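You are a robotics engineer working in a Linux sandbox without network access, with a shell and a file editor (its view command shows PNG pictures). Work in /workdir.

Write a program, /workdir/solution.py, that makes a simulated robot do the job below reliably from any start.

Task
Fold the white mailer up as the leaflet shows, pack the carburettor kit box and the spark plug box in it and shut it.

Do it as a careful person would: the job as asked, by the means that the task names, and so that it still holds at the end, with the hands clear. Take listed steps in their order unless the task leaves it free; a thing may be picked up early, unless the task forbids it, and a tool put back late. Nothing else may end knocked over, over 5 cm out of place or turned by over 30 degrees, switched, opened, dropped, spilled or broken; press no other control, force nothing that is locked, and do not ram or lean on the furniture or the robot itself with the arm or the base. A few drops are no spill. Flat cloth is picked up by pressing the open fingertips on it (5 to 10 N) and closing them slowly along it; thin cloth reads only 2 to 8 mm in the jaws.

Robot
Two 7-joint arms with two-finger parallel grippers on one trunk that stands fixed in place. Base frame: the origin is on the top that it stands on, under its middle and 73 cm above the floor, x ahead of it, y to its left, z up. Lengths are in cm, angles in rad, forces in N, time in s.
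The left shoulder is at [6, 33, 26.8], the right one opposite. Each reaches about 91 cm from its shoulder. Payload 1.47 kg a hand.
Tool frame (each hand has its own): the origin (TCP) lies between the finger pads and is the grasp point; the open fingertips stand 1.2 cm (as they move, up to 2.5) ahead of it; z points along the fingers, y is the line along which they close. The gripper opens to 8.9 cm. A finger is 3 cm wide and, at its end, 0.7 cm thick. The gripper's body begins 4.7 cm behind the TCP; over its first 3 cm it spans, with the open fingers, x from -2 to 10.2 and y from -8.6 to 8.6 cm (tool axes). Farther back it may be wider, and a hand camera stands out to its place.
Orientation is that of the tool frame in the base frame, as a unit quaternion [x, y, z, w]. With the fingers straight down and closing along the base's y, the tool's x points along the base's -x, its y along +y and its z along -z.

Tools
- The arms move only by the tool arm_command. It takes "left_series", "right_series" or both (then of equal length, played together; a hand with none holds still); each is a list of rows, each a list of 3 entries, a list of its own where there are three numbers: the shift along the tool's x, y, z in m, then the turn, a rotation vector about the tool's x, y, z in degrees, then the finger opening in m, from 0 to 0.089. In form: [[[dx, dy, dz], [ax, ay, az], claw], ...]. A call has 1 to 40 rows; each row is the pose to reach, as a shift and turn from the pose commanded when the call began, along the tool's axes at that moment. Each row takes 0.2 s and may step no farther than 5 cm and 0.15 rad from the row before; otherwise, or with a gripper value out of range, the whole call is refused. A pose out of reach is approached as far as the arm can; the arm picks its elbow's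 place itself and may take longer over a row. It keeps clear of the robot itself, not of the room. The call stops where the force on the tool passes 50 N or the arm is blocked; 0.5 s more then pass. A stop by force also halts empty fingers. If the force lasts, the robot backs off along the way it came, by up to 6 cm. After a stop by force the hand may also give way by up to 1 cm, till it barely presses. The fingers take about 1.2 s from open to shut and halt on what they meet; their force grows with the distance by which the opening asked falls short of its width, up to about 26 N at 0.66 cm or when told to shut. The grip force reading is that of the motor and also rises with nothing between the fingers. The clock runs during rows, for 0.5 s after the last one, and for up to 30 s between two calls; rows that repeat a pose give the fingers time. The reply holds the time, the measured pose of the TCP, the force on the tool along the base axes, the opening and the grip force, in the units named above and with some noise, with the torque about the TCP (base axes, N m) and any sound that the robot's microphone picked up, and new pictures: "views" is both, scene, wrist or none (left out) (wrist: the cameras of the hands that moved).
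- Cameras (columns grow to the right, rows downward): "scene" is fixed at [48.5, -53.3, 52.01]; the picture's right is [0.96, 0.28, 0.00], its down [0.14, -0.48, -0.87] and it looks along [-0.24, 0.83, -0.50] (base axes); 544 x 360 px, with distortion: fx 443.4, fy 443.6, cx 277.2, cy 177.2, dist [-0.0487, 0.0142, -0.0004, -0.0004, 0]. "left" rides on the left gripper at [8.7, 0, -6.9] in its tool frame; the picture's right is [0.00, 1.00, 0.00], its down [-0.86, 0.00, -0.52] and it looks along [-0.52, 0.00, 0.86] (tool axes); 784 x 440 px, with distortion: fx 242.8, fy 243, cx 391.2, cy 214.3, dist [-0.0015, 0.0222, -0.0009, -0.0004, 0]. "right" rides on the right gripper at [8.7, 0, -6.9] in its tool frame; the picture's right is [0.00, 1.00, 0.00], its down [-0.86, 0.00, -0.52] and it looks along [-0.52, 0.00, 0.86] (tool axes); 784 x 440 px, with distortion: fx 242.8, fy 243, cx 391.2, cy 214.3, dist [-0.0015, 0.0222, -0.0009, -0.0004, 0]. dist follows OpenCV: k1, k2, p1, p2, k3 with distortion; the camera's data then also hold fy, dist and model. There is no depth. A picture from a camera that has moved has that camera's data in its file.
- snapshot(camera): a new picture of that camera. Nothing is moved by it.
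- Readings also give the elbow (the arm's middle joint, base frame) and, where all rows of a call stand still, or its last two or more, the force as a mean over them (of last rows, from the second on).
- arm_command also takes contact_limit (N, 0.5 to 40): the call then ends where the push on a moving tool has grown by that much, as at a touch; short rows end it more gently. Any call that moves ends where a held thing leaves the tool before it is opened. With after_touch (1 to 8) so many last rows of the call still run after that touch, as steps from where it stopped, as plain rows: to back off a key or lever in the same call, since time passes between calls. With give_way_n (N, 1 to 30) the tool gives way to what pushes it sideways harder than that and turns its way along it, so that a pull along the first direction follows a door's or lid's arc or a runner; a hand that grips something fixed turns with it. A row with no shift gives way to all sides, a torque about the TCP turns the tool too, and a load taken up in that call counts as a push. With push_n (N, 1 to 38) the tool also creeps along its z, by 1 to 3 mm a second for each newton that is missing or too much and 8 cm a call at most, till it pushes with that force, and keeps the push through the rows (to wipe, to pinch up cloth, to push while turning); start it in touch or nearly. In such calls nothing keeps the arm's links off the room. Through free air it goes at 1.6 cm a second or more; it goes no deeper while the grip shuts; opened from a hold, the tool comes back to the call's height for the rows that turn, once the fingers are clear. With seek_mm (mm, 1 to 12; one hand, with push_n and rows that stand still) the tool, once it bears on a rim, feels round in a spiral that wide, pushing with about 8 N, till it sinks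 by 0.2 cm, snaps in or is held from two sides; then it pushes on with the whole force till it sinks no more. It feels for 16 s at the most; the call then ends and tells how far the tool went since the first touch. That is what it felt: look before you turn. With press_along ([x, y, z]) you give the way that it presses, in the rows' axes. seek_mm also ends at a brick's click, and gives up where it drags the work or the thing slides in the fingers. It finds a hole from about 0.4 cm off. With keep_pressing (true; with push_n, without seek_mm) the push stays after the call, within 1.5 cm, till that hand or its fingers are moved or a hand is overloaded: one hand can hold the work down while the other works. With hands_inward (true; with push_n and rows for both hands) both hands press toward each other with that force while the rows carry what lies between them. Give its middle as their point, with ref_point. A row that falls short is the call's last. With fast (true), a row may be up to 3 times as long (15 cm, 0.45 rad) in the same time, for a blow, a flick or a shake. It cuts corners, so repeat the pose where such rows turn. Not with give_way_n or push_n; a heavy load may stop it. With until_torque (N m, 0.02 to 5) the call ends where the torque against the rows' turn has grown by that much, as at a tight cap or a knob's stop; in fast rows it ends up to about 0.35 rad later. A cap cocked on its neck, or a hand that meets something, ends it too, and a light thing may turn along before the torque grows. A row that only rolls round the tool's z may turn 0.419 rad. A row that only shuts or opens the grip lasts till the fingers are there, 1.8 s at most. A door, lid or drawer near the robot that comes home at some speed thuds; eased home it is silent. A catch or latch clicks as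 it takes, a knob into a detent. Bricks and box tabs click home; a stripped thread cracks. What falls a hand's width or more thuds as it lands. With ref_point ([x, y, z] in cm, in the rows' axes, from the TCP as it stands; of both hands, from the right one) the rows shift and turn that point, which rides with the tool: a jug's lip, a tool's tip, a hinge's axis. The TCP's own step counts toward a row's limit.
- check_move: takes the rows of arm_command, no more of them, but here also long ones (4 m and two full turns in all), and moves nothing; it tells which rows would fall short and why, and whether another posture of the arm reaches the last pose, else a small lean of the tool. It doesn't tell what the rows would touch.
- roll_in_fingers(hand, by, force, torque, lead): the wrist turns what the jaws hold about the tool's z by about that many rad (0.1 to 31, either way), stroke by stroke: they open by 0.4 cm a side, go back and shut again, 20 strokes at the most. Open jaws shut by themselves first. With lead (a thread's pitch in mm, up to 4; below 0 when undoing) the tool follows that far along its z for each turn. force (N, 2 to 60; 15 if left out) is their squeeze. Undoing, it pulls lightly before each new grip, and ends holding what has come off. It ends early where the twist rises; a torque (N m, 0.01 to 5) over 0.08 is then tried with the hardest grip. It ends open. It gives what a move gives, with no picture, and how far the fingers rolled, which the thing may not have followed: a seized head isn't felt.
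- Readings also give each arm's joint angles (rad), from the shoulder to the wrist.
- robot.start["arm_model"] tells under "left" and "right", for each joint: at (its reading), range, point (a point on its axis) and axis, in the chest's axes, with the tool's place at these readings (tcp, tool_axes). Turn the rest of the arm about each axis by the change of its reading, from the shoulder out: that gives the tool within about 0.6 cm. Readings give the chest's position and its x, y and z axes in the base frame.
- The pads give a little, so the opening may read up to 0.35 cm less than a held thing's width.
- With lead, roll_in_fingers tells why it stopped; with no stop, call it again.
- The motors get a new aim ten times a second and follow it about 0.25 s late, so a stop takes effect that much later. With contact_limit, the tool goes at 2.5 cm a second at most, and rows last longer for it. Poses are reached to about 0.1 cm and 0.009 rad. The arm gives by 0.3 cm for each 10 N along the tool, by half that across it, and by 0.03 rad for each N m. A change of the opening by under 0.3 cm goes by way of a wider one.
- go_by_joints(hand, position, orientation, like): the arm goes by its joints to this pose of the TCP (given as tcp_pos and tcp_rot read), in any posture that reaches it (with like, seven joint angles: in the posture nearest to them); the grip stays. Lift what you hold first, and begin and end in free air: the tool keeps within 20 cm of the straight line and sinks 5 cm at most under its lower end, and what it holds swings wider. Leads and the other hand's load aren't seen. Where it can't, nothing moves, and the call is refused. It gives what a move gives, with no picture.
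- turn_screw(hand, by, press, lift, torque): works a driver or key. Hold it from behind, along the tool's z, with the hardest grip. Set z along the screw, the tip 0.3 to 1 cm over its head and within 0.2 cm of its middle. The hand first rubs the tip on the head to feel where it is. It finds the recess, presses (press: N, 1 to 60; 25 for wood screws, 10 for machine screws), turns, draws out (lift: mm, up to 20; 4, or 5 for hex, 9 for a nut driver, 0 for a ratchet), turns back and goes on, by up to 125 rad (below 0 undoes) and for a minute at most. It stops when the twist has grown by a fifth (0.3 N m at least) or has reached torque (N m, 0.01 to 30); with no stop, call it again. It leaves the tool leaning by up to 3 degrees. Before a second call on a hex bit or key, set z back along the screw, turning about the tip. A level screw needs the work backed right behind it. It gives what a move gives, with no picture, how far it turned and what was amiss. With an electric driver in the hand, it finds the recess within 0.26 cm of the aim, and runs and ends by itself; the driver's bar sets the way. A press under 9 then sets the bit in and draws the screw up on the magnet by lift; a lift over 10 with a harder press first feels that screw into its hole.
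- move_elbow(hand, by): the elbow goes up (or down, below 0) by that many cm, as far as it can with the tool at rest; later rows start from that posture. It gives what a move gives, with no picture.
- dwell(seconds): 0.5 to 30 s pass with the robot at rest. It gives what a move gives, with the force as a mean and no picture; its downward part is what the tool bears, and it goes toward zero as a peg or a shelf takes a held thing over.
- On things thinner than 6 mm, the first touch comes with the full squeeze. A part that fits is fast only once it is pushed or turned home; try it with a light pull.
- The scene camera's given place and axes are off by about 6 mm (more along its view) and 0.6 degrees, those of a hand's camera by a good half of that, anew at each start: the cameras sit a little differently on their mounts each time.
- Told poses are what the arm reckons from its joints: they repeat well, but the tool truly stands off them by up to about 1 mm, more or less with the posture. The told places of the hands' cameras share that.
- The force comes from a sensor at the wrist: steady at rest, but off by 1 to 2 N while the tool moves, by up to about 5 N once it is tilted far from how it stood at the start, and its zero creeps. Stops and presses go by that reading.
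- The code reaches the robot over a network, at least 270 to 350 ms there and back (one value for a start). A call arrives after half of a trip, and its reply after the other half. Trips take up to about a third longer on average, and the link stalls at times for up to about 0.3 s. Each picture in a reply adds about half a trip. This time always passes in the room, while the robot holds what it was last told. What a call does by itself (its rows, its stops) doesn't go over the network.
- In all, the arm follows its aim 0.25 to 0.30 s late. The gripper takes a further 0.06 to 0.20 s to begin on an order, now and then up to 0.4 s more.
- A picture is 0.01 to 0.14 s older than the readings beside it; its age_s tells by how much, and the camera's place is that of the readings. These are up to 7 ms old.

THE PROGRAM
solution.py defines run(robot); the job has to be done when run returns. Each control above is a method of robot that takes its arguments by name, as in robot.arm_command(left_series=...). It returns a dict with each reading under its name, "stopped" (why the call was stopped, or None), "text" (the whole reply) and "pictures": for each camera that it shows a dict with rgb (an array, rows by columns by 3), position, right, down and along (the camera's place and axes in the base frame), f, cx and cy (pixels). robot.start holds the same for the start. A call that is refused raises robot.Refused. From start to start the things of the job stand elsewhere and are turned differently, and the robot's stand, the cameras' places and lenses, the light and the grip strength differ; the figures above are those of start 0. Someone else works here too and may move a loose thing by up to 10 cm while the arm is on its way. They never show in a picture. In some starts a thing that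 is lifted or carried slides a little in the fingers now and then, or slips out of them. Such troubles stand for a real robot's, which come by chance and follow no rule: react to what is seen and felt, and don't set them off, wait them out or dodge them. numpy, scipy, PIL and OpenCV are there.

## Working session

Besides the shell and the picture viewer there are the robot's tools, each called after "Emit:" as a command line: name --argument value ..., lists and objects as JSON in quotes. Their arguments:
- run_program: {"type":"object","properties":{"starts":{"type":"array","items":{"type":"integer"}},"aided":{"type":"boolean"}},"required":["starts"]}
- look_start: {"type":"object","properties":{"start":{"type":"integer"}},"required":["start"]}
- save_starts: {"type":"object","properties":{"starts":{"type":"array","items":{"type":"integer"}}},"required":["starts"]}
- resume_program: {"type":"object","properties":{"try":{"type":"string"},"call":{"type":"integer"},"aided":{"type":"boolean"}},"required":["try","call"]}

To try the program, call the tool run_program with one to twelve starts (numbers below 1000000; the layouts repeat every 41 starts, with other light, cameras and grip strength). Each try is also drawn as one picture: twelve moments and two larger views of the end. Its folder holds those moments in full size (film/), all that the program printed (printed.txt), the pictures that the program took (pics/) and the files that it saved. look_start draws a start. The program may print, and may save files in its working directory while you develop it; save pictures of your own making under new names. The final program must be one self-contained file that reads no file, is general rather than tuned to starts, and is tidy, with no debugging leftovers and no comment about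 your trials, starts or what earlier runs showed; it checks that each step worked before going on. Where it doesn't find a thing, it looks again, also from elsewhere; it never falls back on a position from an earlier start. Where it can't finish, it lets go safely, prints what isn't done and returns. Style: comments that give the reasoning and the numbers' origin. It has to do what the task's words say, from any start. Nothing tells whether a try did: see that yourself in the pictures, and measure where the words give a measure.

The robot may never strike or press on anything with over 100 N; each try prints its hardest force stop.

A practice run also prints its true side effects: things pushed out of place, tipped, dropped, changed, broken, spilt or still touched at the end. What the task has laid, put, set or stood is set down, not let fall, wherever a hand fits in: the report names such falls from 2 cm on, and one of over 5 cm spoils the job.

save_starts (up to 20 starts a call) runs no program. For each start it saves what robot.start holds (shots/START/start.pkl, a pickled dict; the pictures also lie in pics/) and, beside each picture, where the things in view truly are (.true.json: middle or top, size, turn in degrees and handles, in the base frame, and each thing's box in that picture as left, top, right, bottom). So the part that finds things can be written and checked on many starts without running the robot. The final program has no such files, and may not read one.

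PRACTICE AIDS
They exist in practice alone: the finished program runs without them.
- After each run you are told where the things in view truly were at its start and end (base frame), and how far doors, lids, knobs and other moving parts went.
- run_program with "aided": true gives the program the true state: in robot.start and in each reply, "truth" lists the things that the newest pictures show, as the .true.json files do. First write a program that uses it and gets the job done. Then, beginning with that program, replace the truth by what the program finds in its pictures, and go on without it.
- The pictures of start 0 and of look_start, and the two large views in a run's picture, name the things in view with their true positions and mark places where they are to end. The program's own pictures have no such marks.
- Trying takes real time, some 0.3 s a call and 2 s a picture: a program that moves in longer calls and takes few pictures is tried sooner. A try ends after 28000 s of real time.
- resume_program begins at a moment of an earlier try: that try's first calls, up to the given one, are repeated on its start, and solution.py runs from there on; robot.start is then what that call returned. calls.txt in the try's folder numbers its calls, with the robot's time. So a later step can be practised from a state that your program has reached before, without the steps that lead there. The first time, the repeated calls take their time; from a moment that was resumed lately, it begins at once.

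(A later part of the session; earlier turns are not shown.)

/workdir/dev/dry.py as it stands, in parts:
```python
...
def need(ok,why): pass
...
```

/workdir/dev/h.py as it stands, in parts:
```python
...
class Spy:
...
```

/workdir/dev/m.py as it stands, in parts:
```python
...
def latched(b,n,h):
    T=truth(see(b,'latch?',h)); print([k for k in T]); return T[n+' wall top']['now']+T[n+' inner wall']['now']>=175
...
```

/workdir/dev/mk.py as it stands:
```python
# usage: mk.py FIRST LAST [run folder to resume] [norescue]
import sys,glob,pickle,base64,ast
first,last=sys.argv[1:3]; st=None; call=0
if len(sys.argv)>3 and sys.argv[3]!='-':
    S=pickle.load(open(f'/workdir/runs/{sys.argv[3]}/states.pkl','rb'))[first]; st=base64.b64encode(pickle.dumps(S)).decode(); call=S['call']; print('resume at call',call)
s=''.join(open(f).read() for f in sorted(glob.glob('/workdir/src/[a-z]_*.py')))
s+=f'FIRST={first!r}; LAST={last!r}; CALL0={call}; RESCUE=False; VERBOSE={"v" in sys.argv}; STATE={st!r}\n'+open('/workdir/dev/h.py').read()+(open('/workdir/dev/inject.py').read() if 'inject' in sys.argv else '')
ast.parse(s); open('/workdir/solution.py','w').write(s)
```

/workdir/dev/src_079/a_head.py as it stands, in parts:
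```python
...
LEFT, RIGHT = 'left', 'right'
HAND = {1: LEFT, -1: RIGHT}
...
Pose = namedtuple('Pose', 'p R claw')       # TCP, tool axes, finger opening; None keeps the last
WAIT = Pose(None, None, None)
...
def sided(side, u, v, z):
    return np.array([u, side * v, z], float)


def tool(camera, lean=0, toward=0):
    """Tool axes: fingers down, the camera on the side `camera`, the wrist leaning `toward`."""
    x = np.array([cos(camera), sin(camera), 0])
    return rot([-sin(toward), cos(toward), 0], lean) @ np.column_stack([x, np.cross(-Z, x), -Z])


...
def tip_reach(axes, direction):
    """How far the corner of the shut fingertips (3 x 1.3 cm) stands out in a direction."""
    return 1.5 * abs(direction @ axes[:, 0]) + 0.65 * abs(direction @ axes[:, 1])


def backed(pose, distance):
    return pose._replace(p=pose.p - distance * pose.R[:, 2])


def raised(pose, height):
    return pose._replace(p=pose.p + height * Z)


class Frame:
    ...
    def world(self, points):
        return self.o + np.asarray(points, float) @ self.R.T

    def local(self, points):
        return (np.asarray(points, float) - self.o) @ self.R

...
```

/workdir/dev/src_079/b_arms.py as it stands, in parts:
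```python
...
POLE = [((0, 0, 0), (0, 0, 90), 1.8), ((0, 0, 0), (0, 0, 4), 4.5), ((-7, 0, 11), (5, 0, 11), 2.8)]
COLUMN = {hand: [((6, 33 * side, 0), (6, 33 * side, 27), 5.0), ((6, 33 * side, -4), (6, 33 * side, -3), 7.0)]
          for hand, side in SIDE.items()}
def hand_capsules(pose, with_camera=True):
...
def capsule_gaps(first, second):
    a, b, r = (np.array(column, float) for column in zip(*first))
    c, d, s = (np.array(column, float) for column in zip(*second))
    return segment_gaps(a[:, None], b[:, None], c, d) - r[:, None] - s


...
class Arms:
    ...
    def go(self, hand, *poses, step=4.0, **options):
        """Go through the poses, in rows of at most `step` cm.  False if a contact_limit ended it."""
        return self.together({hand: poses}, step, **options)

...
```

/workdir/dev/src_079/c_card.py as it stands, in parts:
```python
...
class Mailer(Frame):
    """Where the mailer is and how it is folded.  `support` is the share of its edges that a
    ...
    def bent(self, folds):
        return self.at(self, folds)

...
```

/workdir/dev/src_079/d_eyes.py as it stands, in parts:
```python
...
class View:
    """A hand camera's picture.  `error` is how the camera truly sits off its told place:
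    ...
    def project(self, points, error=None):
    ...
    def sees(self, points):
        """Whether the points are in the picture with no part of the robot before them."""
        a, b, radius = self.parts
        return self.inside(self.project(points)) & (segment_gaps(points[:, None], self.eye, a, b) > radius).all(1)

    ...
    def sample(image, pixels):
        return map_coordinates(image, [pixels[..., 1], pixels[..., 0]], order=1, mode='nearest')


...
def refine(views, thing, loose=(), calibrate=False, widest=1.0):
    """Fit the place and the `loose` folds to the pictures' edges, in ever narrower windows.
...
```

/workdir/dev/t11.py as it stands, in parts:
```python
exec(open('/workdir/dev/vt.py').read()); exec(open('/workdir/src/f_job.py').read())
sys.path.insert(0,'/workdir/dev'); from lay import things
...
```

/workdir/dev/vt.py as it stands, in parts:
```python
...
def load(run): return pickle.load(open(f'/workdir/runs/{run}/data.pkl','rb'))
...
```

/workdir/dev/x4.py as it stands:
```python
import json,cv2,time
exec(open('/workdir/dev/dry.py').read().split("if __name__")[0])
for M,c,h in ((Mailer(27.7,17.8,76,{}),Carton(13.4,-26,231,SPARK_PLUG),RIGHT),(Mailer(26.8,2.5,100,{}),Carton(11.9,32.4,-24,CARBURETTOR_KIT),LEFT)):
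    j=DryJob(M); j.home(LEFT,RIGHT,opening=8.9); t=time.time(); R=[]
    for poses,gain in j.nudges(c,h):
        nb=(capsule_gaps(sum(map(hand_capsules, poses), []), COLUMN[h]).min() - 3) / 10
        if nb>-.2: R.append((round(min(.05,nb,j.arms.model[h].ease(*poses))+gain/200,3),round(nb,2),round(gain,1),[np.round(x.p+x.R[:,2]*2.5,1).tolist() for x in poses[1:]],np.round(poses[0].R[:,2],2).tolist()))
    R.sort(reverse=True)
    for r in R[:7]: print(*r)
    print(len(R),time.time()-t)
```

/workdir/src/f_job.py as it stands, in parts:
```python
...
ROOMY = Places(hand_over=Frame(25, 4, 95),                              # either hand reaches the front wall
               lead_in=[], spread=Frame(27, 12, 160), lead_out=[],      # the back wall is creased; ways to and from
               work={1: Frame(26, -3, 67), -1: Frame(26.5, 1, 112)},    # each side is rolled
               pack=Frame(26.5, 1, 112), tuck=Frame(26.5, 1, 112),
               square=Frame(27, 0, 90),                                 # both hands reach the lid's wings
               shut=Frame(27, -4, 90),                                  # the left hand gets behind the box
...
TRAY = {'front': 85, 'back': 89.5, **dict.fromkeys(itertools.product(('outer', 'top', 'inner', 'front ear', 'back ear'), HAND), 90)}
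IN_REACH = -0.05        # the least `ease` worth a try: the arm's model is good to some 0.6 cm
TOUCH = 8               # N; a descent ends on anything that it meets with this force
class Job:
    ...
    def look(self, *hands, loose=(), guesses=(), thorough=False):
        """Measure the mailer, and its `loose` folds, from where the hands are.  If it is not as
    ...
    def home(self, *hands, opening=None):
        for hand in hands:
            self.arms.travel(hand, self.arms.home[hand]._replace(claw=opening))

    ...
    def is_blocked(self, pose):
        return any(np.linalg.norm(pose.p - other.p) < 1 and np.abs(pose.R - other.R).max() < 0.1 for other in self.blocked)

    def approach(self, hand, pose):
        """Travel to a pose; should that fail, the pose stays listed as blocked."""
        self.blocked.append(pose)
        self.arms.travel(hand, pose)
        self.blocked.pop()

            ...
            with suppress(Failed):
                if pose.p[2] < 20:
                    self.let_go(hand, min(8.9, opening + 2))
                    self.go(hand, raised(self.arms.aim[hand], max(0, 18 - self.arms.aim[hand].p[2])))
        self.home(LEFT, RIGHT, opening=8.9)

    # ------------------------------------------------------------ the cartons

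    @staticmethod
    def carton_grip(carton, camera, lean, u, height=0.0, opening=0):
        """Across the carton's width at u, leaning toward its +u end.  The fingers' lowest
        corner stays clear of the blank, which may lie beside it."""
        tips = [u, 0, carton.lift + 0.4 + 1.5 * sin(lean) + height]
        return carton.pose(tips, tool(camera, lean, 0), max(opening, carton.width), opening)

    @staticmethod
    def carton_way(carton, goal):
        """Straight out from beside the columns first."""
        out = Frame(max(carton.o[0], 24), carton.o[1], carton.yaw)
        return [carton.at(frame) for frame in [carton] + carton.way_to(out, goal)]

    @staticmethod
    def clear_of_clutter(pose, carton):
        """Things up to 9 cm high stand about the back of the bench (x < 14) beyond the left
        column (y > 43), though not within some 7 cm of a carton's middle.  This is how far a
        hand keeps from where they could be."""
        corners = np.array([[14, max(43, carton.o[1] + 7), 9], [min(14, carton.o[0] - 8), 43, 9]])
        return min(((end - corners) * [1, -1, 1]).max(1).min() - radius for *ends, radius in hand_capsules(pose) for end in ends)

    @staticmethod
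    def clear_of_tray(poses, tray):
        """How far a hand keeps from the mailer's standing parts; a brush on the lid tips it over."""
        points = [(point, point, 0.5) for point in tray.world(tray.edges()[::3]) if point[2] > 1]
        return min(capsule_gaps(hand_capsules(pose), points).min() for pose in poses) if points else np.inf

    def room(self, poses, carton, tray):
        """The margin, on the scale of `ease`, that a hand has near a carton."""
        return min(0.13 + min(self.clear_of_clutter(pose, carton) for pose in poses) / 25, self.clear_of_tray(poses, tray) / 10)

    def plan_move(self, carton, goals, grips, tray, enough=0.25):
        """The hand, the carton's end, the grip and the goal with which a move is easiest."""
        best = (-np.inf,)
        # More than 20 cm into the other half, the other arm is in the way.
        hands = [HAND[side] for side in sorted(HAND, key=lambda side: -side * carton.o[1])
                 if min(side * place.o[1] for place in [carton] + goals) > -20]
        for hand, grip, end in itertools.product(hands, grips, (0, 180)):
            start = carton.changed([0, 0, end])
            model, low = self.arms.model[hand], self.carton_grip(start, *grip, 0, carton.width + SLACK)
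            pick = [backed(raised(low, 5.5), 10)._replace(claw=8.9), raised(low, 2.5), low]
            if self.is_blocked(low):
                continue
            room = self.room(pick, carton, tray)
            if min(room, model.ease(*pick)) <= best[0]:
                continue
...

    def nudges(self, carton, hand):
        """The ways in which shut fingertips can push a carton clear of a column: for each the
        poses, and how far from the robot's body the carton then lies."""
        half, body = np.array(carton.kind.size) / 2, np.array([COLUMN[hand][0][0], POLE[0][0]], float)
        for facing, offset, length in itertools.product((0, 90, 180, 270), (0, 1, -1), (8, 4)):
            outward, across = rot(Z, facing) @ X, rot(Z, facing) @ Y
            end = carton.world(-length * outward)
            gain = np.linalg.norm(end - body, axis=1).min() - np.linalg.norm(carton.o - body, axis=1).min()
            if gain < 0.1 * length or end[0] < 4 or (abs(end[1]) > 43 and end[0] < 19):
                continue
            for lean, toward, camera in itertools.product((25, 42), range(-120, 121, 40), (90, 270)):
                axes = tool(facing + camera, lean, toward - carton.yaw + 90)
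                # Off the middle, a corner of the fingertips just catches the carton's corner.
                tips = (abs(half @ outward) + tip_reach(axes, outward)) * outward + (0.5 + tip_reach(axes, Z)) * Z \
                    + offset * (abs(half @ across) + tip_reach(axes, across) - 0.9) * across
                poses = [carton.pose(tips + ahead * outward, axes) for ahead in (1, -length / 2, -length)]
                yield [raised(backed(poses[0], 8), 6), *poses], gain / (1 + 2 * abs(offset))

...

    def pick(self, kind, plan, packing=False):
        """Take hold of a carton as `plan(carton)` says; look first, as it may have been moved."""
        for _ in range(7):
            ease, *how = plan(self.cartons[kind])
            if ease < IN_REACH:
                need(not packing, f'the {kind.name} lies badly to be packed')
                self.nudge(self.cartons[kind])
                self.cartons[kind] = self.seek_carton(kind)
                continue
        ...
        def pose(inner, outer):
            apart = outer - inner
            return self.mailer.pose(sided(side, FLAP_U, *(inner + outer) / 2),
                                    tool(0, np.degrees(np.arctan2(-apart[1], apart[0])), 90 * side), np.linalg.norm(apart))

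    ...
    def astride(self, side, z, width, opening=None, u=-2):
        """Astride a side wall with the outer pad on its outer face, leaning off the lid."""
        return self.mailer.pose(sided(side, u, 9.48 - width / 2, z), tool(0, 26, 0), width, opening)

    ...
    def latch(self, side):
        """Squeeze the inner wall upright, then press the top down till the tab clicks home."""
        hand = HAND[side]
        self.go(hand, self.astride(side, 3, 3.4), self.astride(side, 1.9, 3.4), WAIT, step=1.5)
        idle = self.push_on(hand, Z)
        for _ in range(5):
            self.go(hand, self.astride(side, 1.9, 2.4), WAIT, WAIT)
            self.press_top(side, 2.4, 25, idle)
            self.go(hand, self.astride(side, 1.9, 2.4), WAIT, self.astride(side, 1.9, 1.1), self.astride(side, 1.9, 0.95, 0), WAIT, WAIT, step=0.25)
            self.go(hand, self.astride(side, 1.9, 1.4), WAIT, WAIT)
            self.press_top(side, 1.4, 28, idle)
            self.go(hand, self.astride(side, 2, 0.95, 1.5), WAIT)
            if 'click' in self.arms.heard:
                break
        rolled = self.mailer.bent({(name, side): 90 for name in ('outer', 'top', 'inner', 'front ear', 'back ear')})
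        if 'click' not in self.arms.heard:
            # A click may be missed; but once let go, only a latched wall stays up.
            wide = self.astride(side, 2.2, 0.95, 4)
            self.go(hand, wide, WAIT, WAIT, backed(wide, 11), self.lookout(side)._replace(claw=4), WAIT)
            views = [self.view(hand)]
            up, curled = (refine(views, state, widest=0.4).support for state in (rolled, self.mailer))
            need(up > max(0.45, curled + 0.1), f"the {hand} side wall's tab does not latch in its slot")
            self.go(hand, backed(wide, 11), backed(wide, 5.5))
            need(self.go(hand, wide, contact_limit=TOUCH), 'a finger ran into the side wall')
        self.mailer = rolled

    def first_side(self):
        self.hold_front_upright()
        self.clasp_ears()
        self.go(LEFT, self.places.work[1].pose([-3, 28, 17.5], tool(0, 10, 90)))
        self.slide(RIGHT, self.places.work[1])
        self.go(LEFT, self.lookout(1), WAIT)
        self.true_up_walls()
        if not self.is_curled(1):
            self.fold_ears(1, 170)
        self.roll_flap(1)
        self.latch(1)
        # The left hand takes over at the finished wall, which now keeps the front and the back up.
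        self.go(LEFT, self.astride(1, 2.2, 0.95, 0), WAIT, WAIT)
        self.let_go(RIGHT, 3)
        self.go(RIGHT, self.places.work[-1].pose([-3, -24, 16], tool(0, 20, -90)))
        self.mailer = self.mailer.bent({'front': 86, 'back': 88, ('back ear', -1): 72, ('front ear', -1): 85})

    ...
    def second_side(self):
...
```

```bash
cd /workdir; python - <<'E'
s=open('src/f_job.py').read()
def sub(a,b):
    global s
    assert s.count(a)==1,(s.count(a),a); s=s.replace(a,b)
a=s.index("    def nudges(self"); b=s.index("    def pick(self")
s=s[:a]+'''    @staticmethod
    def nudges(carton, hand):
        """The ways in which shut fingertips can push a carton off the robot's body by one of its
        ends: the poses, and the distance gained.  With a small `bite`, the carton turns aside."""
        body = np.array([COLUMN[hand][0][0], POLE[0][0]], float)
        for end, corner, bite, length in itertools.product((1, -1), (1, -1), (2.7, 1.8, 0.9), (8, 4)):
            goal = carton.world(-length * end * X)
            gain = np.linalg.norm(goal - body, axis=1).min() - np.linalg.norm(carton.o - body, axis=1).min()
            if gain < 0.1 * length or goal[0] < (4 if abs(goal[1]) < 43 else 17):
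                continue
            for lean, toward, camera in itertools.product((25, 42), range(-120, 121, 40), (90, 270)):
                axes = tool(camera, lean, toward + 90 - carton.yaw)
                tips = np.array([end * (carton.length / 2 + tip_reach(axes, X)),
                                 corner * (carton.width / 2 + tip_reach(axes, Y) - bite), 0.5 + tip_reach(axes, Z)])
                poses = [carton.pose(tips + ahead * end * X, axes) for ahead in (1, -length / 2, -length)]
                yield [raised(backed(poses[0], 8), 6), *poses], gain * min(1, 1.5 * bite / carton.width) ** 2

    def nudge(self, carton):
        """Where no finger fits between a carton and a column, push the carton out along the bench."""
        hand = LEFT if carton.o[1] > 0 else RIGHT
        best, worth = None, 3 * IN_REACH
        for poses, gain in self.nudges(carton, hand):
            # Once the hand has a small margin, the gain decides.
            ease = min(0.05, min(capsule_gaps(hand_capsules(pose), COLUMN[hand]).min() - 3 for pose in poses) / 10)
            if ease + gain / 200 > worth and not self.is_blocked(poses[0]):
                ease = min(ease, self.room(poses, carton, self.mailer), self.arms.model[hand].ease(*poses))
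                if ease + gain / 200 > worth:
                    best, worth = poses, ease + gain / 200
        need(best, f'the {carton.kind.name} is out of reach')
        high, low, *push = best
        self.approach(hand, high)
        self.blocked.append(high)
        if self.go(hand, raised(low, 3), low, WAIT, *push, WAIT, step=2, contact_limit=TOUCH):
            self.blocked.pop()
        self.go(hand, raised(backed(self.arms.aim[hand], 8), 6))
        self.home(hand, opening=8.9)

'''+s[b:]
a=s.index("        rolled = self.mailer.bent("); b=s.index("    def first_side(self")
s=s[:a]+'''        else:
            need(self.stays_up(side), f"the {hand} side wall's tab does not latch in its slot")
        self.mailer = self.mailer.bent({(name, side): 90 for name in ('outer', 'top', 'inner', 'front ear', 'back ear')})

    def stays_up(self, side):
        """A click may be missed.  But once let go, a loose side wall springs outward, while the
        bench shows beside one that is latched."""
        hand, wide = HAND[side], self.astride(side, 2.2, 0.95, 4)
        self.go(hand, wide, WAIT, WAIT, backed(wide, 11), WAIT, WAIT)
        view = self.view(hand)
        spots = self.mailer.world([sided(side, u, v, 4) for u in range(-3, 5) for v in np.arange(10.6, 13, 0.4)])
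        bench = view.sample(view.warmth, view.project(spots[view.sees(spots)])) > 0.6 * view.bench_warmth
        return len(bench) > 10 and bench.mean() > 0.85 and self.go(hand, backed(wide, 5.5), wide, contact_limit=TOUCH)

'''+s[b:]
open('src/f_job.py','w').write(s)
E
python dev/x4.py
cat > dev/x5.py <<'E'
import json,cv2,time,pickle,glob
exec(open('/workdir/dev/dry.py').read().split("if __name__")[0])
for run in sorted(glob.glob('/workdir/runs/076_*'))+sorted(glob.glob('/workdir/runs/075_*')):
    try: D=pickle.load(open(run+'/data.pkl','rb'))
    except Exception: continue
    for d in D:
        if d.get('tag')=='take_hold' and d['hand']==LEFT and ('inner',1) in d['expected'][3] and not d['loose'] and 'tuck' not in d['expected'][3]:
            p=dict(d['pic']); p['rgb']=cv2.imdecode(p['rgb'],1)
            r=d['reading']; pose=Pose(np.array(r['left_tcp_pos']),Rotation.from_quat(r['left_tcp_rot']).as_matrix(),4)
            view=View(LEFT,p,POLE+hand_capsules(pose,False),d['err']); M=refine([view],Mailer(*d['expected']))
            out=[]
            for vs in (np.arange(10.6,13,.4),np.arange(5,8,.4)):
                spots=M.world([sided(1,u,v,4) for u in range(-3,5) for v in vs]); w=view.sample(view.warmth,view.project(spots[view.sees(spots)]))/view.bench_warmth
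                out+=[len(w),np.round(np.percentile(w,[5,15,50,95]),2)]
            print(run[-11:],round(float(view.bench_warmth),2),*out); break
E
python dev/x5.py; sed -n 1,40p src/d_eyes.py
```

```text
0.068 0.08 3.6 [[9.3, -21.8, 1.5], [13.1, -25.0, 1.5], [16.2, -27.5, 1.5]] [-0.12, -0.66, -0.74]
0.068 0.08 3.6 [[9.2, -21.9, 1.5], [13.1, -25.1, 1.5], [16.2, -27.6, 1.5]] [-0.51, -0.43, -0.74]
0.068 0.07 3.6 [[9.3, -21.7, 1.4], [13.2, -24.8, 1.4], [16.3, -27.3, 1.4]] [-0.67, 0.0, -0.74]
0.068 0.06 3.6 [[9.4, -21.8, 1.1], [13.3, -24.9, 1.1], [16.4, -27.4, 1.1]] [-0.32, -0.27, -0.91]
0.068 0.06 3.6 [[9.1, -22.1, 1.5], [12.9, -25.3, 1.5], [16.1, -27.8, 1.5]] [-0.51, -0.43, -0.74]
0.06 0.09 1.9 [[18.4, -29.2, 1.5], [14.5, -26.1, 1.5], [11.4, -23.6, 1.5]] [-0.12, -0.66, -0.74]
0.06 0.09 1.9 [[18.2, -29.3, 1.5], [14.3, -26.1, 1.5], [11.2, -23.6, 1.5]] [-0.51, -0.43, -0.74]
200 8.56891131401062
-0.104 -0.1 0.2 [[16.7, 36.6, 1.5], [14.6, 32.0, 1.5], [13.0, 28.4, 1.5]] [-0.51, 0.43, -0.74]
-0.11 -0.11 0.4 [[12.0, 26.0, 1.5], [14.0, 30.6, 1.5], [15.7, 34.2, 1.5]] [-0.67, 0.0, -0.74]
-0.121 -0.12 0.4 [[12.0, 26.1, 1.5], [14.0, 30.7, 1.5], [15.6, 34.3, 1.5]] [-0.51, 0.43, -0.74]
-0.122 -0.12 0.2 [[12.0, 26.1, 1.5], [13.2, 28.8, 1.5], [14.0, 30.7, 1.5]] [-0.51, 0.43, -0.74]
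-0.123 -0.12 0.2 [[16.7, 36.6, 1.5], [14.7, 32.0, 1.5], [13.0, 28.3, 1.5]] [-0.67, 0.0, -0.74]
-0.125 -0.13 0.2 [[12.0, 26.0, 1.5], [13.2, 28.8, 1.5], [14.0, 30.6, 1.5]] [-0.67, 0.0, -0.74]
-0.135 -0.14 0.2 [[16.9, 36.5, 1.4], [14.9, 31.9, 1.4], [13.3, 28.2, 1.4]] [-0.12, 0.66, -0.74]
34 1.5782787799835205
076_start10 0.54 56 [0.85 0.85 0.89 1.02] 64 [-0.    0.    0.02  0.66]
076_start13 0.53 56 [1.03 1.04 1.08 1.15] 64 [0.21 0.23 0.27 1.56]
076_start19 0.6 56 [0.98 0.99 1.02 1.08] 64 [0.2  0.21 0.31 1.6 ]
076_start21 0.45 56 [0.59 0.61 0.66 0.73] 64 [0.34 0.47 0.55 1.3 ]
076_start23 0.59 56 [1.01 1.03 1.06 1.13] 64 [0.2  0.22 0.46 0.83]
076_start25 0.49 56 [0.92 0.99 1.06 1.14] 64 [0.16 0.18 0.26 0.69]
076_start31 0.44 56 [0.73 0.75 0.79 0.93] 64 [0.4  0.48 0.63 1.78]
076_start36 0.5 56 [1.05 1.25 1.33 1.42] 64 [0.41 0.42 0.45 1.53]
076_start38 0.55 56 [0.99 1.   1.05 1.1 ] 64 [0.27 0.3  0.42 0.77]
075_start10 0.54 56 [0.84 0.86 0.89 0.98] 64 [-0.01  0.01  0.02  0.68]
075_start12 0.37 56 [0.37 0.39 0.45 0.55] 64 [-0.14 -0.06  0.05  1.76]
075_start38 0.55 56 [0.99 1.01 1.06 1.11] 64 [0.28 0.34 0.45 0.79]
# ---------------------------------------------------------------- seeing

class View:
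    """A hand camera's picture.  `error` is how the camera truly sits off its told place:
    a shift (cm) and a turn (degrees) along its own axes."""

    def __init__(self, hand, picture, robot_parts, error):
        self.hand, self.picture, self.error = hand, picture, error
        self.parts = [np.array(column, float) for column in zip(*robot_parts)]
        self.told_axes = np.column_stack([picture['right'], picture['down'], picture['along']])
        # Logarithms make an edge as strong in the shade as in the light.
        colour = np.log(picture['rgb'].astype(np.float32) + 8)
        self.light = cv2.GaussianBlur(colour.mean(2), (0, 0), 0.7)
        self.warmth = cv2.GaussianBlur(colour[:, :, 0] - colour[:, :, 2], (0, 0), 0.9)
        self.bench_warmth = np.median(np.r_[self.warmth[self.warmth > 0.3], 0.7])

    @property
    def eye(self):
        return self.picture['position'] + self.told_axes @ self.error[:3]

    def project(self, points, error=None):
        error = self.error if error is None else error
        seen = ((points - self.picture['position']) @ self.told_axes - error[:3]) \
            @ Rotation.from_rotvec(error[3:], degrees=True).as_matrix()
        depth = np.maximum(seen[..., 2], 0.1)
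        x, y = np.clip(seen[..., 0] / depth, -2, 2), np.clip(seen[..., 1] / depth, -2, 2)
        k1, k2, p1, p2, k3 = self.picture['dist']
        r2 = x * x + y * y
        bulge = 1 + r2 * (k1 + r2 * (k2 + r2 * k3))
        return np.stack([self.picture['cx'] + self.picture['f'] * (x * bulge + 2 * p1 * x * y + p2 * (r2 + 2 * x * x)),
                         self.picture['cy'] + self.picture['fy'] * (y * bulge + 2 * p2 * x * y + p1 * (r2 + 2 * y * y))], -1)

    def point_at(self, pixel, height):
        """Roughly where a pixel's ray comes down to a height."""
        x, y = (np.array(pixel) - [self.picture['cx'], self.picture['cy']]) / self.picture['f']
        ray = self.told_axes @ [*np.array([x, y]) / (1 + self.picture['dist'][1] * (x * x + y * y) ** 2 * 0.8), 1]
        return self.eye + ray * (height - self.eye[2]) / min(ray[2], -0.01)

    def inside(self, pixels):
        return ((pixels > 3) & (pixels < np.array(self.light.shape[::-1]) - 4)).all(-1)
```

```bash
cd /workdir; python - <<'E'
s=open('src/f_job.py').read()
a=s.index("        view = self.view(hand)\n        spots = self.mailer.world([sided(side, u, v, 4)"); b=s.index("    def first_side(self")
s=s[:a]+'''        view = self.view(hand)

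        def warmth(u, v, z):
            spots = self.mailer.world([sided(side, u + du, v + dv, z) for du, dv in itertools.product(np.linspace(-1, 1, 5), repeat=2)])
            return np.median(view.sample(view.warmth, view.project(spots)))

        beside, bench, card = warmth(2, 12, 4), warmth(9, 13, 0), warmth(-1, 4, 0)
        return beside > (bench + card) / 2 and self.go(hand, backed(wide, 5.5), wide, contact_limit=TOUCH)

'''+s[b:]
open('src/f_job.py','w').write(s)
s=open('dev/x5.py').read()
a=s.index("            out=[]")
s=s[:a]+'''            def warmth(u, v, z):
                spots = M.world([sided(1, u + du, v + dv, z) for du, dv in itertools.product(np.linspace(-1, 1, 5), repeat=2)])
                return round(float(np.median(view.sample(view.warmth, view.project(spots)))),2), round(float(view.sees(spots).mean()),1)
            print(run[-11:],warmth(2,12,4),warmth(9,13,0),warmth(-1,4,0),warmth(-2,6,0),warmth(-5,2,4),warmth(-5,0,9),np.round(M.local(view.eye),1)); break
'''
open('dev/x5.py','w').write(s)
E
python dev/x5.py
cat > dev/inject.py <<'E'

class Stop(BaseException): pass
_nudge=Job.nudge
def dn(j,c):
    print('nudge',c.kind.name,np.round(c.o[:2],1),round(c.yaw),'call',j.arms.robot.n); _nudge(j,c)
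Job.nudge=dn
_mr=Job.make_room
def dmr(j):
    _mr(j); print('room made',[(k.name,np.round(c.o[:2],1)) for k,c in j.cartons.items()])
    raise Stop
Job.make_room=dmr
_su=Job.stays_up
def dsu(j,s):
    r=_su(j,s); print('stays_up',r); return r
Job.stays_up=dsu
_run=run
def run(robot):
    if 'arm_model' not in robot.start: robot.start['arm_model']=ARM
    if robot.start['t']>300:
        j=Job(Spy(robot)); j.places=ROOMY; j.mailer=Mailer(26.5,1,112,{**TRAY,('outer',-1):45,('top',-1):49,('inner',-1):55})
        try: j.look(LEFT,RIGHT); j.second_side(); j.home(LEFT,RIGHT); print('second side done')
        except Failed as e: print('failed',e)
        return
    try: _run(robot)
    except Stop: print('stopped for test')
E
python - <<'E'
import pickle
a=pickle.load(open('/workdir/shots/5/start.pkl','rb'))['arm_model']
import json,numpy as np
open('/workdir/dev/inject.py','a').write('ARM='+json.dumps(a,default=lambda x:np.asarray(x).tolist())+'\n')
E
cd dev; python mk.py survey raise_walls - inject
```

```text
076_start10 (0.49, 1.0) (0.56, 1.0) (0.27, 1.0) (0.27, 1.0) (-0.01, 1.0) (-0.02, 1.0) [19.   8.7 17.7]
076_start13 (0.57, 1.0) (0.54, 1.0) (0.16, 1.0) (0.18, 1.0) (0.14, 1.0) (0.12, 1.0) [19.5  9.  18.2]
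076_start19 (0.61, 1.0) (0.61, 1.0) (0.28, 1.0) (0.25, 1.0) (0.17, 1.0) (0.16, 0.8) [18.6  8.8 18.1]
076_start21 (0.29, 1.0) (0.47, 1.0) (0.25, 1.0) (0.25, 1.0) (0.21, 1.0) (0.18, 0.9) [18.2  8.6 17.5]
076_start23 (0.61, 1.0) (0.62, 1.0) (0.38, 1.0) (0.17, 1.0) (0.24, 1.0) (0.26, 0.9) [18.3  8.7 17.9]
076_start25 (0.52, 1.0) (0.51, 1.0) (0.19, 1.0) (0.18, 1.0) (0.15, 1.0) (0.12, 1.0) [19.1  8.9 17.5]
076_start31 (0.34, 1.0) (0.54, 1.0) (0.32, 1.0) (0.31, 1.0) (0.26, 1.0) (0.23, 1.0) [18.6  8.6 17.7]
076_start36 (0.67, 1.0) (0.44, 1.0) (0.26, 1.0) (0.26, 1.0) (0.22, 1.0) (0.18, 1.0) [18.6  8.8 17.5]
076_start38 (0.57, 1.0) (0.58, 1.0) (0.34, 1.0) (0.31, 1.0) (0.22, 1.0) (0.23, 0.8) [18.7  8.9 17.8]
075_start10 (0.49, 1.0) (0.57, 1.0) (0.27, 1.0) (0.25, 1.0) (-0.01, 1.0) (-0.01, 1.0) [19.   8.6 17.7]
075_start12 (0.17, 1.0) (0.18, 1.0) (0.14, 1.0) (0.14, 1.0) (0.03, 1.0) (-0.01, 0.9) [18.8  8.7 17.8]
075_start38 (0.57, 1.0) (0.59, 1.0) (0.35, 1.0) (0.32, 1.0) (0.22, 1.0) (0.24, 0.9) [18.7  9.  17.8]
```

Emit:
resume_program --try "080_start87" --call 30

```text
start 87: the program crashed; ended at 79 s after 0 calls; force stops 0; side effects: none; picture: runs/081_start87/film.png
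truly, at the start (base frame, cm): white mailer middle [27.7, 17.8, 0.2], turned 76.0 degrees; carburettor kit box middle [29.2, 47.1, 0.9], turned 120.0 degrees; white mailer inside top [27.3, 17.9, 0.3], turned 76.0 degrees; spark plug box middle [15.5, -20.2, 1.1], turned 139.0 degrees; white mailer right inner wall middle [32.5, 36.6, 0.2], turned to -0.0 degrees (shut 90.0, open 0.0); white mailer right wall top middle [31.7, 33.3, 0.2], turned to -0.0 degrees (shut 90.0, open 0.0); white mailer left front ear middle [32.8, 4.9, 0.2], turned to -0.0 degrees (shut 90.0, open 0.0); white mailer right outer wall middle [30.8, 29.9, 0.2], turned to -0.0 degrees (shut 90.0, open 0.0); white mailer front wall middle [35.7, 15.7, 0.2], turned to 0.0 degrees (shut 90.0, open 0.0); white mailer right front ear middle [38.4, 26.7, 0.2], turned to -0.0 degrees (shut 90.0, open 0.0); white mailer right back ear middle [22.6, 30.7, 0.2], turned to 0.0 degrees (shut 90.0, open 0.0); white mailer left outer wall middle [24.6, 5.7, 0.2], turned to -0.0 degrees (shut 90.0, open 0.0); white mailer left wall top middle [23.7, 2.3, 0.2], turned to -0.0 degrees (shut 90.0, open 0.0); white mailer left inner wall middle [22.8, -1.0, 0.2], turned to -0.0 degrees (shut 90.0, open 0.0); white mailer right lid wing middle [14.4, 32.1, 0.2], turned to 0.0 degrees (shut 90.0, open 0.0); white mailer left back ear middle [17.0, 8.9, 0.2], turned to 0.0 degrees (shut 90.0, open 0.0)
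truly, at the end (base frame, cm): white mailer middle [27.7, 17.8, 0.2], turned 76.0 degrees; carburettor kit box middle [29.2, 47.1, 0.9], turned 120.0 degrees; white mailer inside top [27.3, 17.9, 0.3], turned 76.0 degrees; spark plug box middle [13.4, -26.0, 1.1], turned 141.0 degrees; white mailer right inner wall middle [32.5, 36.6, 0.2], turned to -0.0 degrees (shut 90.0, open 0.0); white mailer right wall top middle [31.7, 33.3, 0.2], turned to -0.0 degrees (shut 90.0, open 0.0); white mailer right outer wall middle [30.8, 29.9, 0.2], turned to -0.0 degrees (shut 90.0, open 0.0); white mailer right back ear middle [22.6, 30.7, 0.2], turned to 0.0 degrees (shut 90.0, open 0.0); white mailer right front ear middle [38.4, 26.7, 0.2], turned to -0.0 degrees (shut 90.0, open 0.0); white mailer right lid wing middle [14.4, 32.1, 0.2], turned to 0.0 degrees (shut 90.0, open 0.0); white mailer back wall middle [19.6, 19.9, 0.2], turned to -0.0 degrees (shut 90.0, open 0.0); white mailer front wall middle [35.7, 15.7, 0.2], turned to 0.0 degrees (shut 90.0, open 0.0); white mailer lid middle [11.8, 21.9, 0.2], turned to -0.0 degrees (shut 90.0, open 0.0); white mailer tuck flap middle [4.2, 23.8, 0.2], turned to -0.0 degrees (shut 90.0, open 0.0); white mailer left back ear middle [17.0, 8.9, 0.2], turned to 0.0 degrees (shut 90.0, open 0.0); white mailer left outer wall middle [24.6, 5.7, 0.2], turned to -0.0 degrees (shut 90.0, open 0.0)
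truly, parts that move: white mailer right inner wall turns from 90 (shut) to 0 (open) degrees: -0 at the start, -0 to -0 on the way, -0 at the end; white mailer right wall top turns from 90 (shut) to 0 (open) degrees: -0 at the start, -0 to -0 on the way, -0 at the end; white mailer left front ear turns from 90 (shut) to 0 (open) degrees: -0 at the start, -0 to -0 on the way, -0 at the end; white mailer right outer wall turns from 90 (shut) to 0 (open) degrees: -0 at the start, -0 to -0 on the way, -0 at the end; white mailer front wall turns from 90 (shut) to 0 (open) degrees: 0 at the start, 0 to 0 on the way, 0 at the end; white mailer right front ear turns from 90 (shut) to 0 (open) degrees: -0 at the start, -0 to -0 on the way, -0 at the end; white mailer right back ear turns from 90 (shut) to 0 (open) degrees: 0 at the start, 0 to 0 on the way, 0 at the end; white mailer left outer wall turns from 90 (shut) to 0 (open) degrees: -0 at the start, -0 to -0 on the way, -0 at the end
dule>
          ~~~~~~~~~~~~~~^^^^^^^^^^^^^^^
  File "<frozen runpy>", line 294, in run_path
  File "<frozen runpy>", line 98, in _run_module_code
  File "<frozen runpy>", line 88, in _run_code
  File "solution.py", line 1880, in <module>
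    ARM={"left": {"at": [-1.49435, -0.26669, -0.04904, 2.09038, -0.01379, 1.3172, 1.60413], "range": [[-3.05433, 3.05433], [-2.02458, 2.05949], [-3.05433, 3.05433], [-0.05236, 3.15905], [-3.05433, 3.05433], [-1.65806, 3.10669], [-3.05433, 3.05433]], "point": [[6.0, 33.0, 0.0], [6.0, 33.0, 0.0], [5.41, 25.3, 28.27], [5.54, 30.37, 29.65], [6.57, 65.45, 28.57], [6.57, 65.45, 28.57], [6.82, 73.05, 18.87]], "axis": [[0.0, 0.0, -1.0], [-0.9971, 0.0763, 0.0], [0.0201, 0.2627, -0.9647], [-0.9995, 0.0291, -0.0129], [-0.0314, -0.9676, 0.2506], [-0.9995, 0.0325, 0.0005], [0.0005, -0.0003, 1.0]], "slides": [false, false, false, false, false, false, false], "tcp": [6.81, 73.05, 3.89], "tool_axes": [[-1.0, -0.0007, 0.0005], [-0.0007, 1.0, 0.0003], [-0.0005, 0.0003, -1.0]]}, "right": {"at": [0.56758, 0.20979, 0.17837, 1.65824, -0.03875, 1.27688, -2.38796], "range": [[-3.05433, 3.05433], [-2.02458, 2.05949], [-3.05433, 3.05433], [-0.05236, 3.15905], [-3.05433, 3.05433], [-1.65806, 3.10669], [-3.05433, 3.05433]], "point": [[6.0, -33.0, 0.0], [6.0, -33.0, 0.0], [11.14, -29.72, 28.66], [14.9, -26.22, 27.59], [40.66, -2.48, 25.08], [40.66, -2.48, 25.08], [46.2, 2.72, 15.38]], "axis": [[0.0, 0.0, 1.0], [-0.5376, 0.8432, 0.0], [0.1756, 0.1119, 0.9781], [-0.6754, 0.7365, 0.037], [0.6982, 0.6548, -0.2895], [-0.6841, 0.7294, -0.0001], [0.0002, 0.0001, -1.0]], "slides": [false, false, false, false, false, false, false], "tcp": [46.21, 2.72, 0.4], "tool_axes": [[-1.0, 0.0003, -0.0002], [0.0003, 1.0, 0.0001], [0.0002, 0.0001, -1.0]]}}
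                                                                                                                                                                                                                                                                                                                                                                                                                                                                                                                                                                                                                           ^^^^^
NameError: name 'false' is not defined. Did you mean: 'False'?
```

```bash
cd /workdir; sed -i '/^ARM=/s/false/False/g' dev/inject.py; cd dev; python mk.py survey raise_walls - inject
```

```text
(no output)
```

Emit:
resume_program --try "080_start87" --call 30

```text
start 87: the program ran to its end; ended at 196 s after 44 calls; force stops 0; side effects: none; picture: runs/082_start87/film.png
truly, at the start (base frame, cm): white mailer middle [27.7, 17.8, 0.2], turned 76.0 degrees; carburettor kit box middle [29.2, 47.1, 0.9], turned 120.0 degrees; white mailer inside top [27.3, 17.9, 0.3], turned 76.0 degrees; spark plug box middle [15.5, -20.2, 1.1], turned 139.0 degrees; white mailer right inner wall middle [32.5, 36.6, 0.2], turned to -0.0 degrees (shut 90.0, open 0.0); white mailer right wall top middle [31.7, 33.3, 0.2], turned to -0.0 degrees (shut 90.0, open 0.0); white mailer left front ear middle [32.8, 4.9, 0.2], turned to -0.0 degrees (shut 90.0, open 0.0); white mailer right outer wall middle [30.8, 29.9, 0.2], turned to -0.0 degrees (shut 90.0, open 0.0); white mailer front wall middle [35.7, 15.7, 0.2], turned to 0.0 degrees (shut 90.0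, open 0.0); white mailer right front ear middle [38.4, 26.7, 0.2], turned to -0.0 degrees (shut 90.0, open 0.0); white mailer right back ear middle [22.6, 30.7, 0.2], turned to 0.0 degrees (shut 90.0, open 0.0); white mailer left outer wall middle [24.6, 5.7, 0.2], turned to -0.0 degrees (shut 90.0, open 0.0); white mailer left wall top middle [23.7, 2.3, 0.2], turned to -0.0 degrees (shut 90.0, open 0.0); white mailer left inner wall middle [22.8, -1.0, 0.2], turned to -0.0 degrees (shut 90.0, open 0.0); white mailer right lid wing middle [14.4, 32.1, 0.2], turned to 0.0 degrees (shut 90.0, open 0.0); white mailer left back ear middle [17.0, 8.9, 0.2], turned to 0.0 degrees (shut 90.0, open 0.0)
truly, at the end (base frame, cm): white mailer middle [27.7, 17.8, 0.2], turned 76.0 degrees; carburettor kit box middle [29.2, 47.1, 0.9], turned 120.0 degrees; white mailer inside top [27.3, 17.9, 0.3], turned 76.0 degrees; spark plug box middle [26.3, -33.9, 1.1], turned -180.0 degrees; white mailer right inner wall middle [32.5, 36.6, 0.2], turned to -0.0 degrees (shut 90.0, open 0.0); white mailer right wall top middle [31.7, 33.3, 0.2], turned to -0.0 degrees (shut 90.0, open 0.0); white mailer right outer wall middle [30.8, 29.9, 0.2], turned to -0.0 degrees (shut 90.0, open 0.0); white mailer right back ear middle [22.6, 30.7, 0.2], turned to 0.0 degrees (shut 90.0, open 0.0); white mailer right front ear middle [38.4, 26.7, 0.2], turned to -0.0 degrees (shut 90.0, open 0.0); white mailer right lid wing middle [14.4, 32.1, 0.2], turned to 0.0 degrees (shut 90.0, open 0.0); white mailer back wall middle [19.6, 19.9, 0.2], turned to -0.0 degrees (shut 90.0, open 0.0); white mailer front wall middle [35.7, 15.7, 0.2], turned to 0.0 degrees (shut 90.0, open 0.0); white mailer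 lid middle [11.8, 21.9, 0.2], turned to -0.0 degrees (shut 90.0, open 0.0); white mailer tuck flap middle [4.2, 23.8, 0.2], turned to -0.0 degrees (shut 90.0, open 0.0); white mailer left back ear middle [17.0, 8.9, 0.2], turned to 0.0 degrees (shut 90.0, open 0.0); white mailer left outer wall middle [24.6, 5.7, 0.2], turned to -0.0 degrees (shut 90.0, open 0.0)
truly, parts that move: white mailer right inner wall turns from 90 (shut) to 0 (open) degrees: -0 at the start, -0 to -0 on the way, -0 at the end; white mailer right wall top turns from 90 (shut) to 0 (open) degrees: -0 at the start, -0 to -0 on the way, -0 at the end; white mailer left front ear turns from 90 (shut) to 0 (open) degrees: -0 at the start, -0 to -0 on the way, -0 at the end; white mailer right outer wall turns from 90 (shut) to 0 (open) degrees: -0 at the start, -0 to -0 on the way, -0 at the end; white mailer front wall turns from 90 (shut) to 0 (open) degrees: 0 at the start, 0 to 0 on the way, 0 at the end; white mailer right front ear turns from 90 (shut) to 0 (open) degrees: -0 at the start, -0 to -0 on the way, -0 at the end; white mailer right back ear turns from 90 (shut) to 0 (open) degrees: 0 at the start, 0 to 0 on the way, 0 at the end; white mailer left outer wall turns from 90 (shut) to 0 (open) degrees: -0 at the start, -0 to -0 on the way, -0 at the end
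nudge spark plug box [ 13.3 -26. ] 52 call 20
room made [('carburettor kit box', array([29.2, 47.1])), ('spark plug box', array([ 26., -34.]))]
stopped for test
```

Emit:
resume_program --try "078_start43" --call 30

```text
start 43: the program ran to its end; ended at 371 s after 85 calls; force stops 0; side effects: none; picture: runs/083_start43/film.png
truly, at the start (base frame, cm): white mailer middle [26.8, 2.5, 0.2], turned 100.0 degrees; carburettor kit box middle [21.4, 33.0, 0.9], turned -119.0 degrees; white mailer inside top [26.4, 2.4, 0.3], turned 100.0 degrees; spark plug box middle [29.9, -39.1, 1.1], turned 143.0 degrees; white mailer left inner wall middle [30.3, -16.6, 0.2], turned to -0.0 degrees (shut 90.0, open 0.0); white mailer right front ear middle [32.8, 15.0, 0.2], turned to -0.0 degrees (shut 90.0, open 0.0); white mailer left front ear middle [36.9, -7.1, 0.2], turned to -0.0 degrees (shut 90.0, open 0.0); white mailer left wall top middle [29.7, -13.2, 0.2], turned to -0.0 degrees (shut 90.0, open 0.0); white mailer front wall middle [34.9, 4.0, 0.2], turned to 0.0 degrees (shut 90.0, open 0.0); white mailer right outer wall middle [24.5, 14.8, 0.2], turned to -0.0 degrees (shut 90.0, open 0.0); white mailer left outer wall middle [29.1, -9.8, 0.2], turned to -0.0 degrees (shut 90.0, open 0.0); white mailer right wall top middle [23.9, 18.2, 0.2], turned to -0.0 degrees (shut 90.0, open 0.0); white mailer right inner wall middle [23.3, 21.5, 0.2], turned to -0.0 degrees (shut 90.0, open 0.0); white mailer right back ear middle [16.8, 12.1, 0.2], turned to 0.0 degrees (shut 90.0, open 0.0); white mailer back wall middle [18.6, 1.0, 0.2], turned to -0.0 degrees (shut 90.0, open 0.0); white mailer left back ear middle [20.8, -10.1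, 0.2], turned to 0.0 degrees (shut 90.0, open 0.0)
truly, at the end (base frame, cm): white mailer middle [26.8, 2.5, 0.2], turned 100.0 degrees; carburettor kit box middle [10.9, 32.2, 0.9], turned -117.0 degrees; white mailer inside top [26.4, 2.4, 0.3], turned 100.0 degrees; spark plug box middle [29.9, -39.1, 1.1], turned 143.0 degrees; white mailer right inner wall middle [23.3, 21.5, 0.2], turned to -0.0 degrees (shut 90.0, open 0.0); white mailer right wall top middle [23.9, 18.2, 0.2], turned to -0.0 degrees (shut 90.0, open 0.0); white mailer left inner wall middle [30.3, -16.6, 0.2], turned to -0.0 degrees (shut 90.0, open 0.0); white mailer right front ear middle [32.8, 15.0, 0.2], turned to -0.0 degrees (shut 90.0, open 0.0); white mailer right outer wall middle [24.5, 14.8, 0.2], turned to -0.0 degrees (shut 90.0, open 0.0); white mailer left wall top middle [29.7, -13.2, 0.2], turned to -0.0 degrees (shut 90.0, open 0.0); white mailer left outer wall middle [29.1, -9.8, 0.2], turned to -0.0 degrees (shut 90.0, open 0.0); white mailer right back ear middle [16.8, 12.1, 0.2], turned to 0.0 degrees (shut 90.0, open 0.0); white mailer left back ear middle [20.8, -10.1, 0.2], turned to 0.0 degrees (shut 90.0, open 0.0); white mailer left front ear middle [36.9, -7.1, 0.2], turned to -0.0 degrees (shut 90.0, open 0.0); white mailer left lid wing middle [12.6, -10.8, 0.2], turned to 0.0 degrees (shut 90.0, open 0.0); white mailer front wall middle [34.9, 4.0, 0.2], turned to 0.0 degrees (shut 90.0, open 0.0)
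truly, parts that move: white mailer left inner wall turns from 90 (shut) to 0 (open) degrees: -0 at the start, -0 to -0 on the way, -0 at the end; white mailer right front ear turns from 90 (shut) to 0 (open) degrees: -0 at the start, -0 to -0 on the way, -0 at the end; white mailer left front ear turns from 90 (shut) to 0 (open) degrees: -0 at the start, -0 to -0 on the way, -0 at the end; white mailer left wall top turns from 90 (shut) to 0 (open) degrees: -0 at the start, -0 to -0 on the way, -0 at the end; white mailer front wall turns from 90 (shut) to 0 (open) degrees: 0 at the start, 0 to 0 on the way, 0 at the end; white mailer right outer wall turns from 90 (shut) to 0 (open) degrees: -0 at the start, -0 to -0 on the way, -0 at the end; white mailer left outer wall turns from 90 (shut) to 0 (open) degrees: -0 at the start, -0 to -0 on the way, -0 at the end; white mailer right wall top turns from 90 (shut) to 0 (open) degrees: -0 at the start, -0 to -0 on the way, -0 at the end
nudge carburettor kit box [11.9 31.7] -28 call 20
Trouble: a hand cannot reach its place.
  withdraw at call 23
nudge carburettor kit box [11.9 31.7] -28 call 29
Trouble: a hand cannot reach its place.
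  withdraw at call 32
nudge carburettor kit box [11.9 31.7] -28 call 38
Trouble: a hand cannot reach its place.
  withdraw at call 41
nudge carburettor kit box [11.9 31.7] -28 call 48
Trouble: a hand cannot reach its place.
  withdraw at call 51
nudge carburettor kit box [11.9 31.7] -28 call 58
Trouble: a hand cannot reach its place.
  withdraw at call 61
nudge carburettor kit box [11.9 31.7] -28 call 67
Trouble: a hand cannot reach its place.
  withdraw at call 70
nudge carburettor kit box [11.9 31.7] -28 call 77
Trouble: a hand cannot reach its place.
  withdraw at call 80
FAILED in raise_walls 85
```

```bash
cd /workdir; grep "nudge" runs/083_start43/log.txt | cut -c1-420 | head -9; grep "nudge" runs/082_start87/log.txt | cut -c1-200
```

```text
21 144.1 approach:893 nudge:1029 l[22.27, 31.04, 15.35] F[0.0, 0.4, 0.5] w8.88 q4=2.651 q7=-0.021 el[2.0, 34.0, 56.0] []
22 146.3 approach:893 nudge:1029 l[22.32, 31.03, 15.34] F[0.4, 0.4, 0.4] w0.0 q4=2.651 q7=-0.021 el[1.0, 34.0, 56.0] []
23 154.3 nudge:1031 dn:1859 l[16.17, 30.88, 3.33] F[0.2, 0.3, -0.2] w0.0 q4=2.92 q7=0.117 el[8.0, 32.0, 57.0] ["left hand out of reach, approached as far as the arm can: row 12 (row 12: the arm would meet the robot's body; short by 0.9 cm and 0.0 rad)"]
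30 178.2 approach:893 nudge:1029 l[18.55, 25.4, 15.3] F[0.4, 0.4, 0.4] w8.85 q4=2.7 q7=-0.295 el[-0.0, 35.0, 56.0] []
31 180.5 approach:893 nudge:1029 l[18.55, 25.41, 15.3] F[0.2, 0.7, 0.3] w0.0 q4=2.702 q7=-0.295 el[-0.0, 35.0, 56.0] []
32 187.8 nudge:1031 dn:1859 l[14.33, 27.46, 3.38] F[0.5, 0.2, -0.1] w0.0 q4=2.944 q7=-0.4 el[7.0, 33.0, 56.0] ["left hand out of reach, approached as far as the arm can: row 11 (row 11: the arm would meet the robot's body; short by 0.9 cm and 0.0 rad)"]
39 211.5 approach:893 nudge:1029 l[16.82, 20.92, 15.31] F[0.3, 0.4, 0.1] w8.88 q4=2.609 q7=0.257 el[4.0, 35.0, 56.0] []
40 213.7 approach:893 nudge:1029 l[16.85, 20.92, 15.31] F[0.5, 0.5, 0.0] w0.0 q4=2.609 q7=0.255 el[3.0, 35.0, 56.0] []
41 221.1 nudge:1031 dn:1859 l[13.82, 26.5, 3.36] F[0.1, 0.4, 0.0] w0.0 q4=2.902 q7=0.206 el[8.0, 32.0, 56.0] ["left hand out of reach, approached as far as the arm can: row 11 (row 11: the arm would meet the robot's body; short by 0.9 cm and 0.0 rad)"]
21 142.7 approach:893 nudge:1029 r[12.62, -19.09, 16.57] F[0.3, 0.0, 0.4] w8.88 q4=2.805 q7=0.021 el[-3.0, -46.0, 52.0] []
22 145.1 approach:893 nudge:1029 r[12.66, -19.08, 16.58] F[0.3, 0.3, 0.5] w0.0 q4=2.805 q7=0.019 el[-3.0, -46.0, 52.0] []
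23 155.6 nudge:1031 dn:1859 r[17.13, -26.75, 3.35] F[0.0, 0.2, 0.4] w0.0 q4=3.06 q7=-0.234 el[1.0, -37.0, 56.0] []
24 157.4 nudge:1033 dn:1859 r[19.72, -24.55, 16.61] F[0.5, 0.7, 0.3] w0.0 q4=2.772 q7=-0.234 el[-4.0, -42.0, 53.0] []
25 159.5 home:832 nudge:1034 r[29.98, -36.06, 23.96] F[-0.2, 0.2, 0.3] w0.0 q4=2.683 q7=-0.12 el[-12.0, -31.0, 50.0] []
26 161.9 home:832 nudge:1034 r[30.01, -36.01, 23.97] F[-0.1, 0.0, 0.2] w8.88 q4=2.683 q7=-0.12 el[-12.0, -31.0, 50.0] []
```

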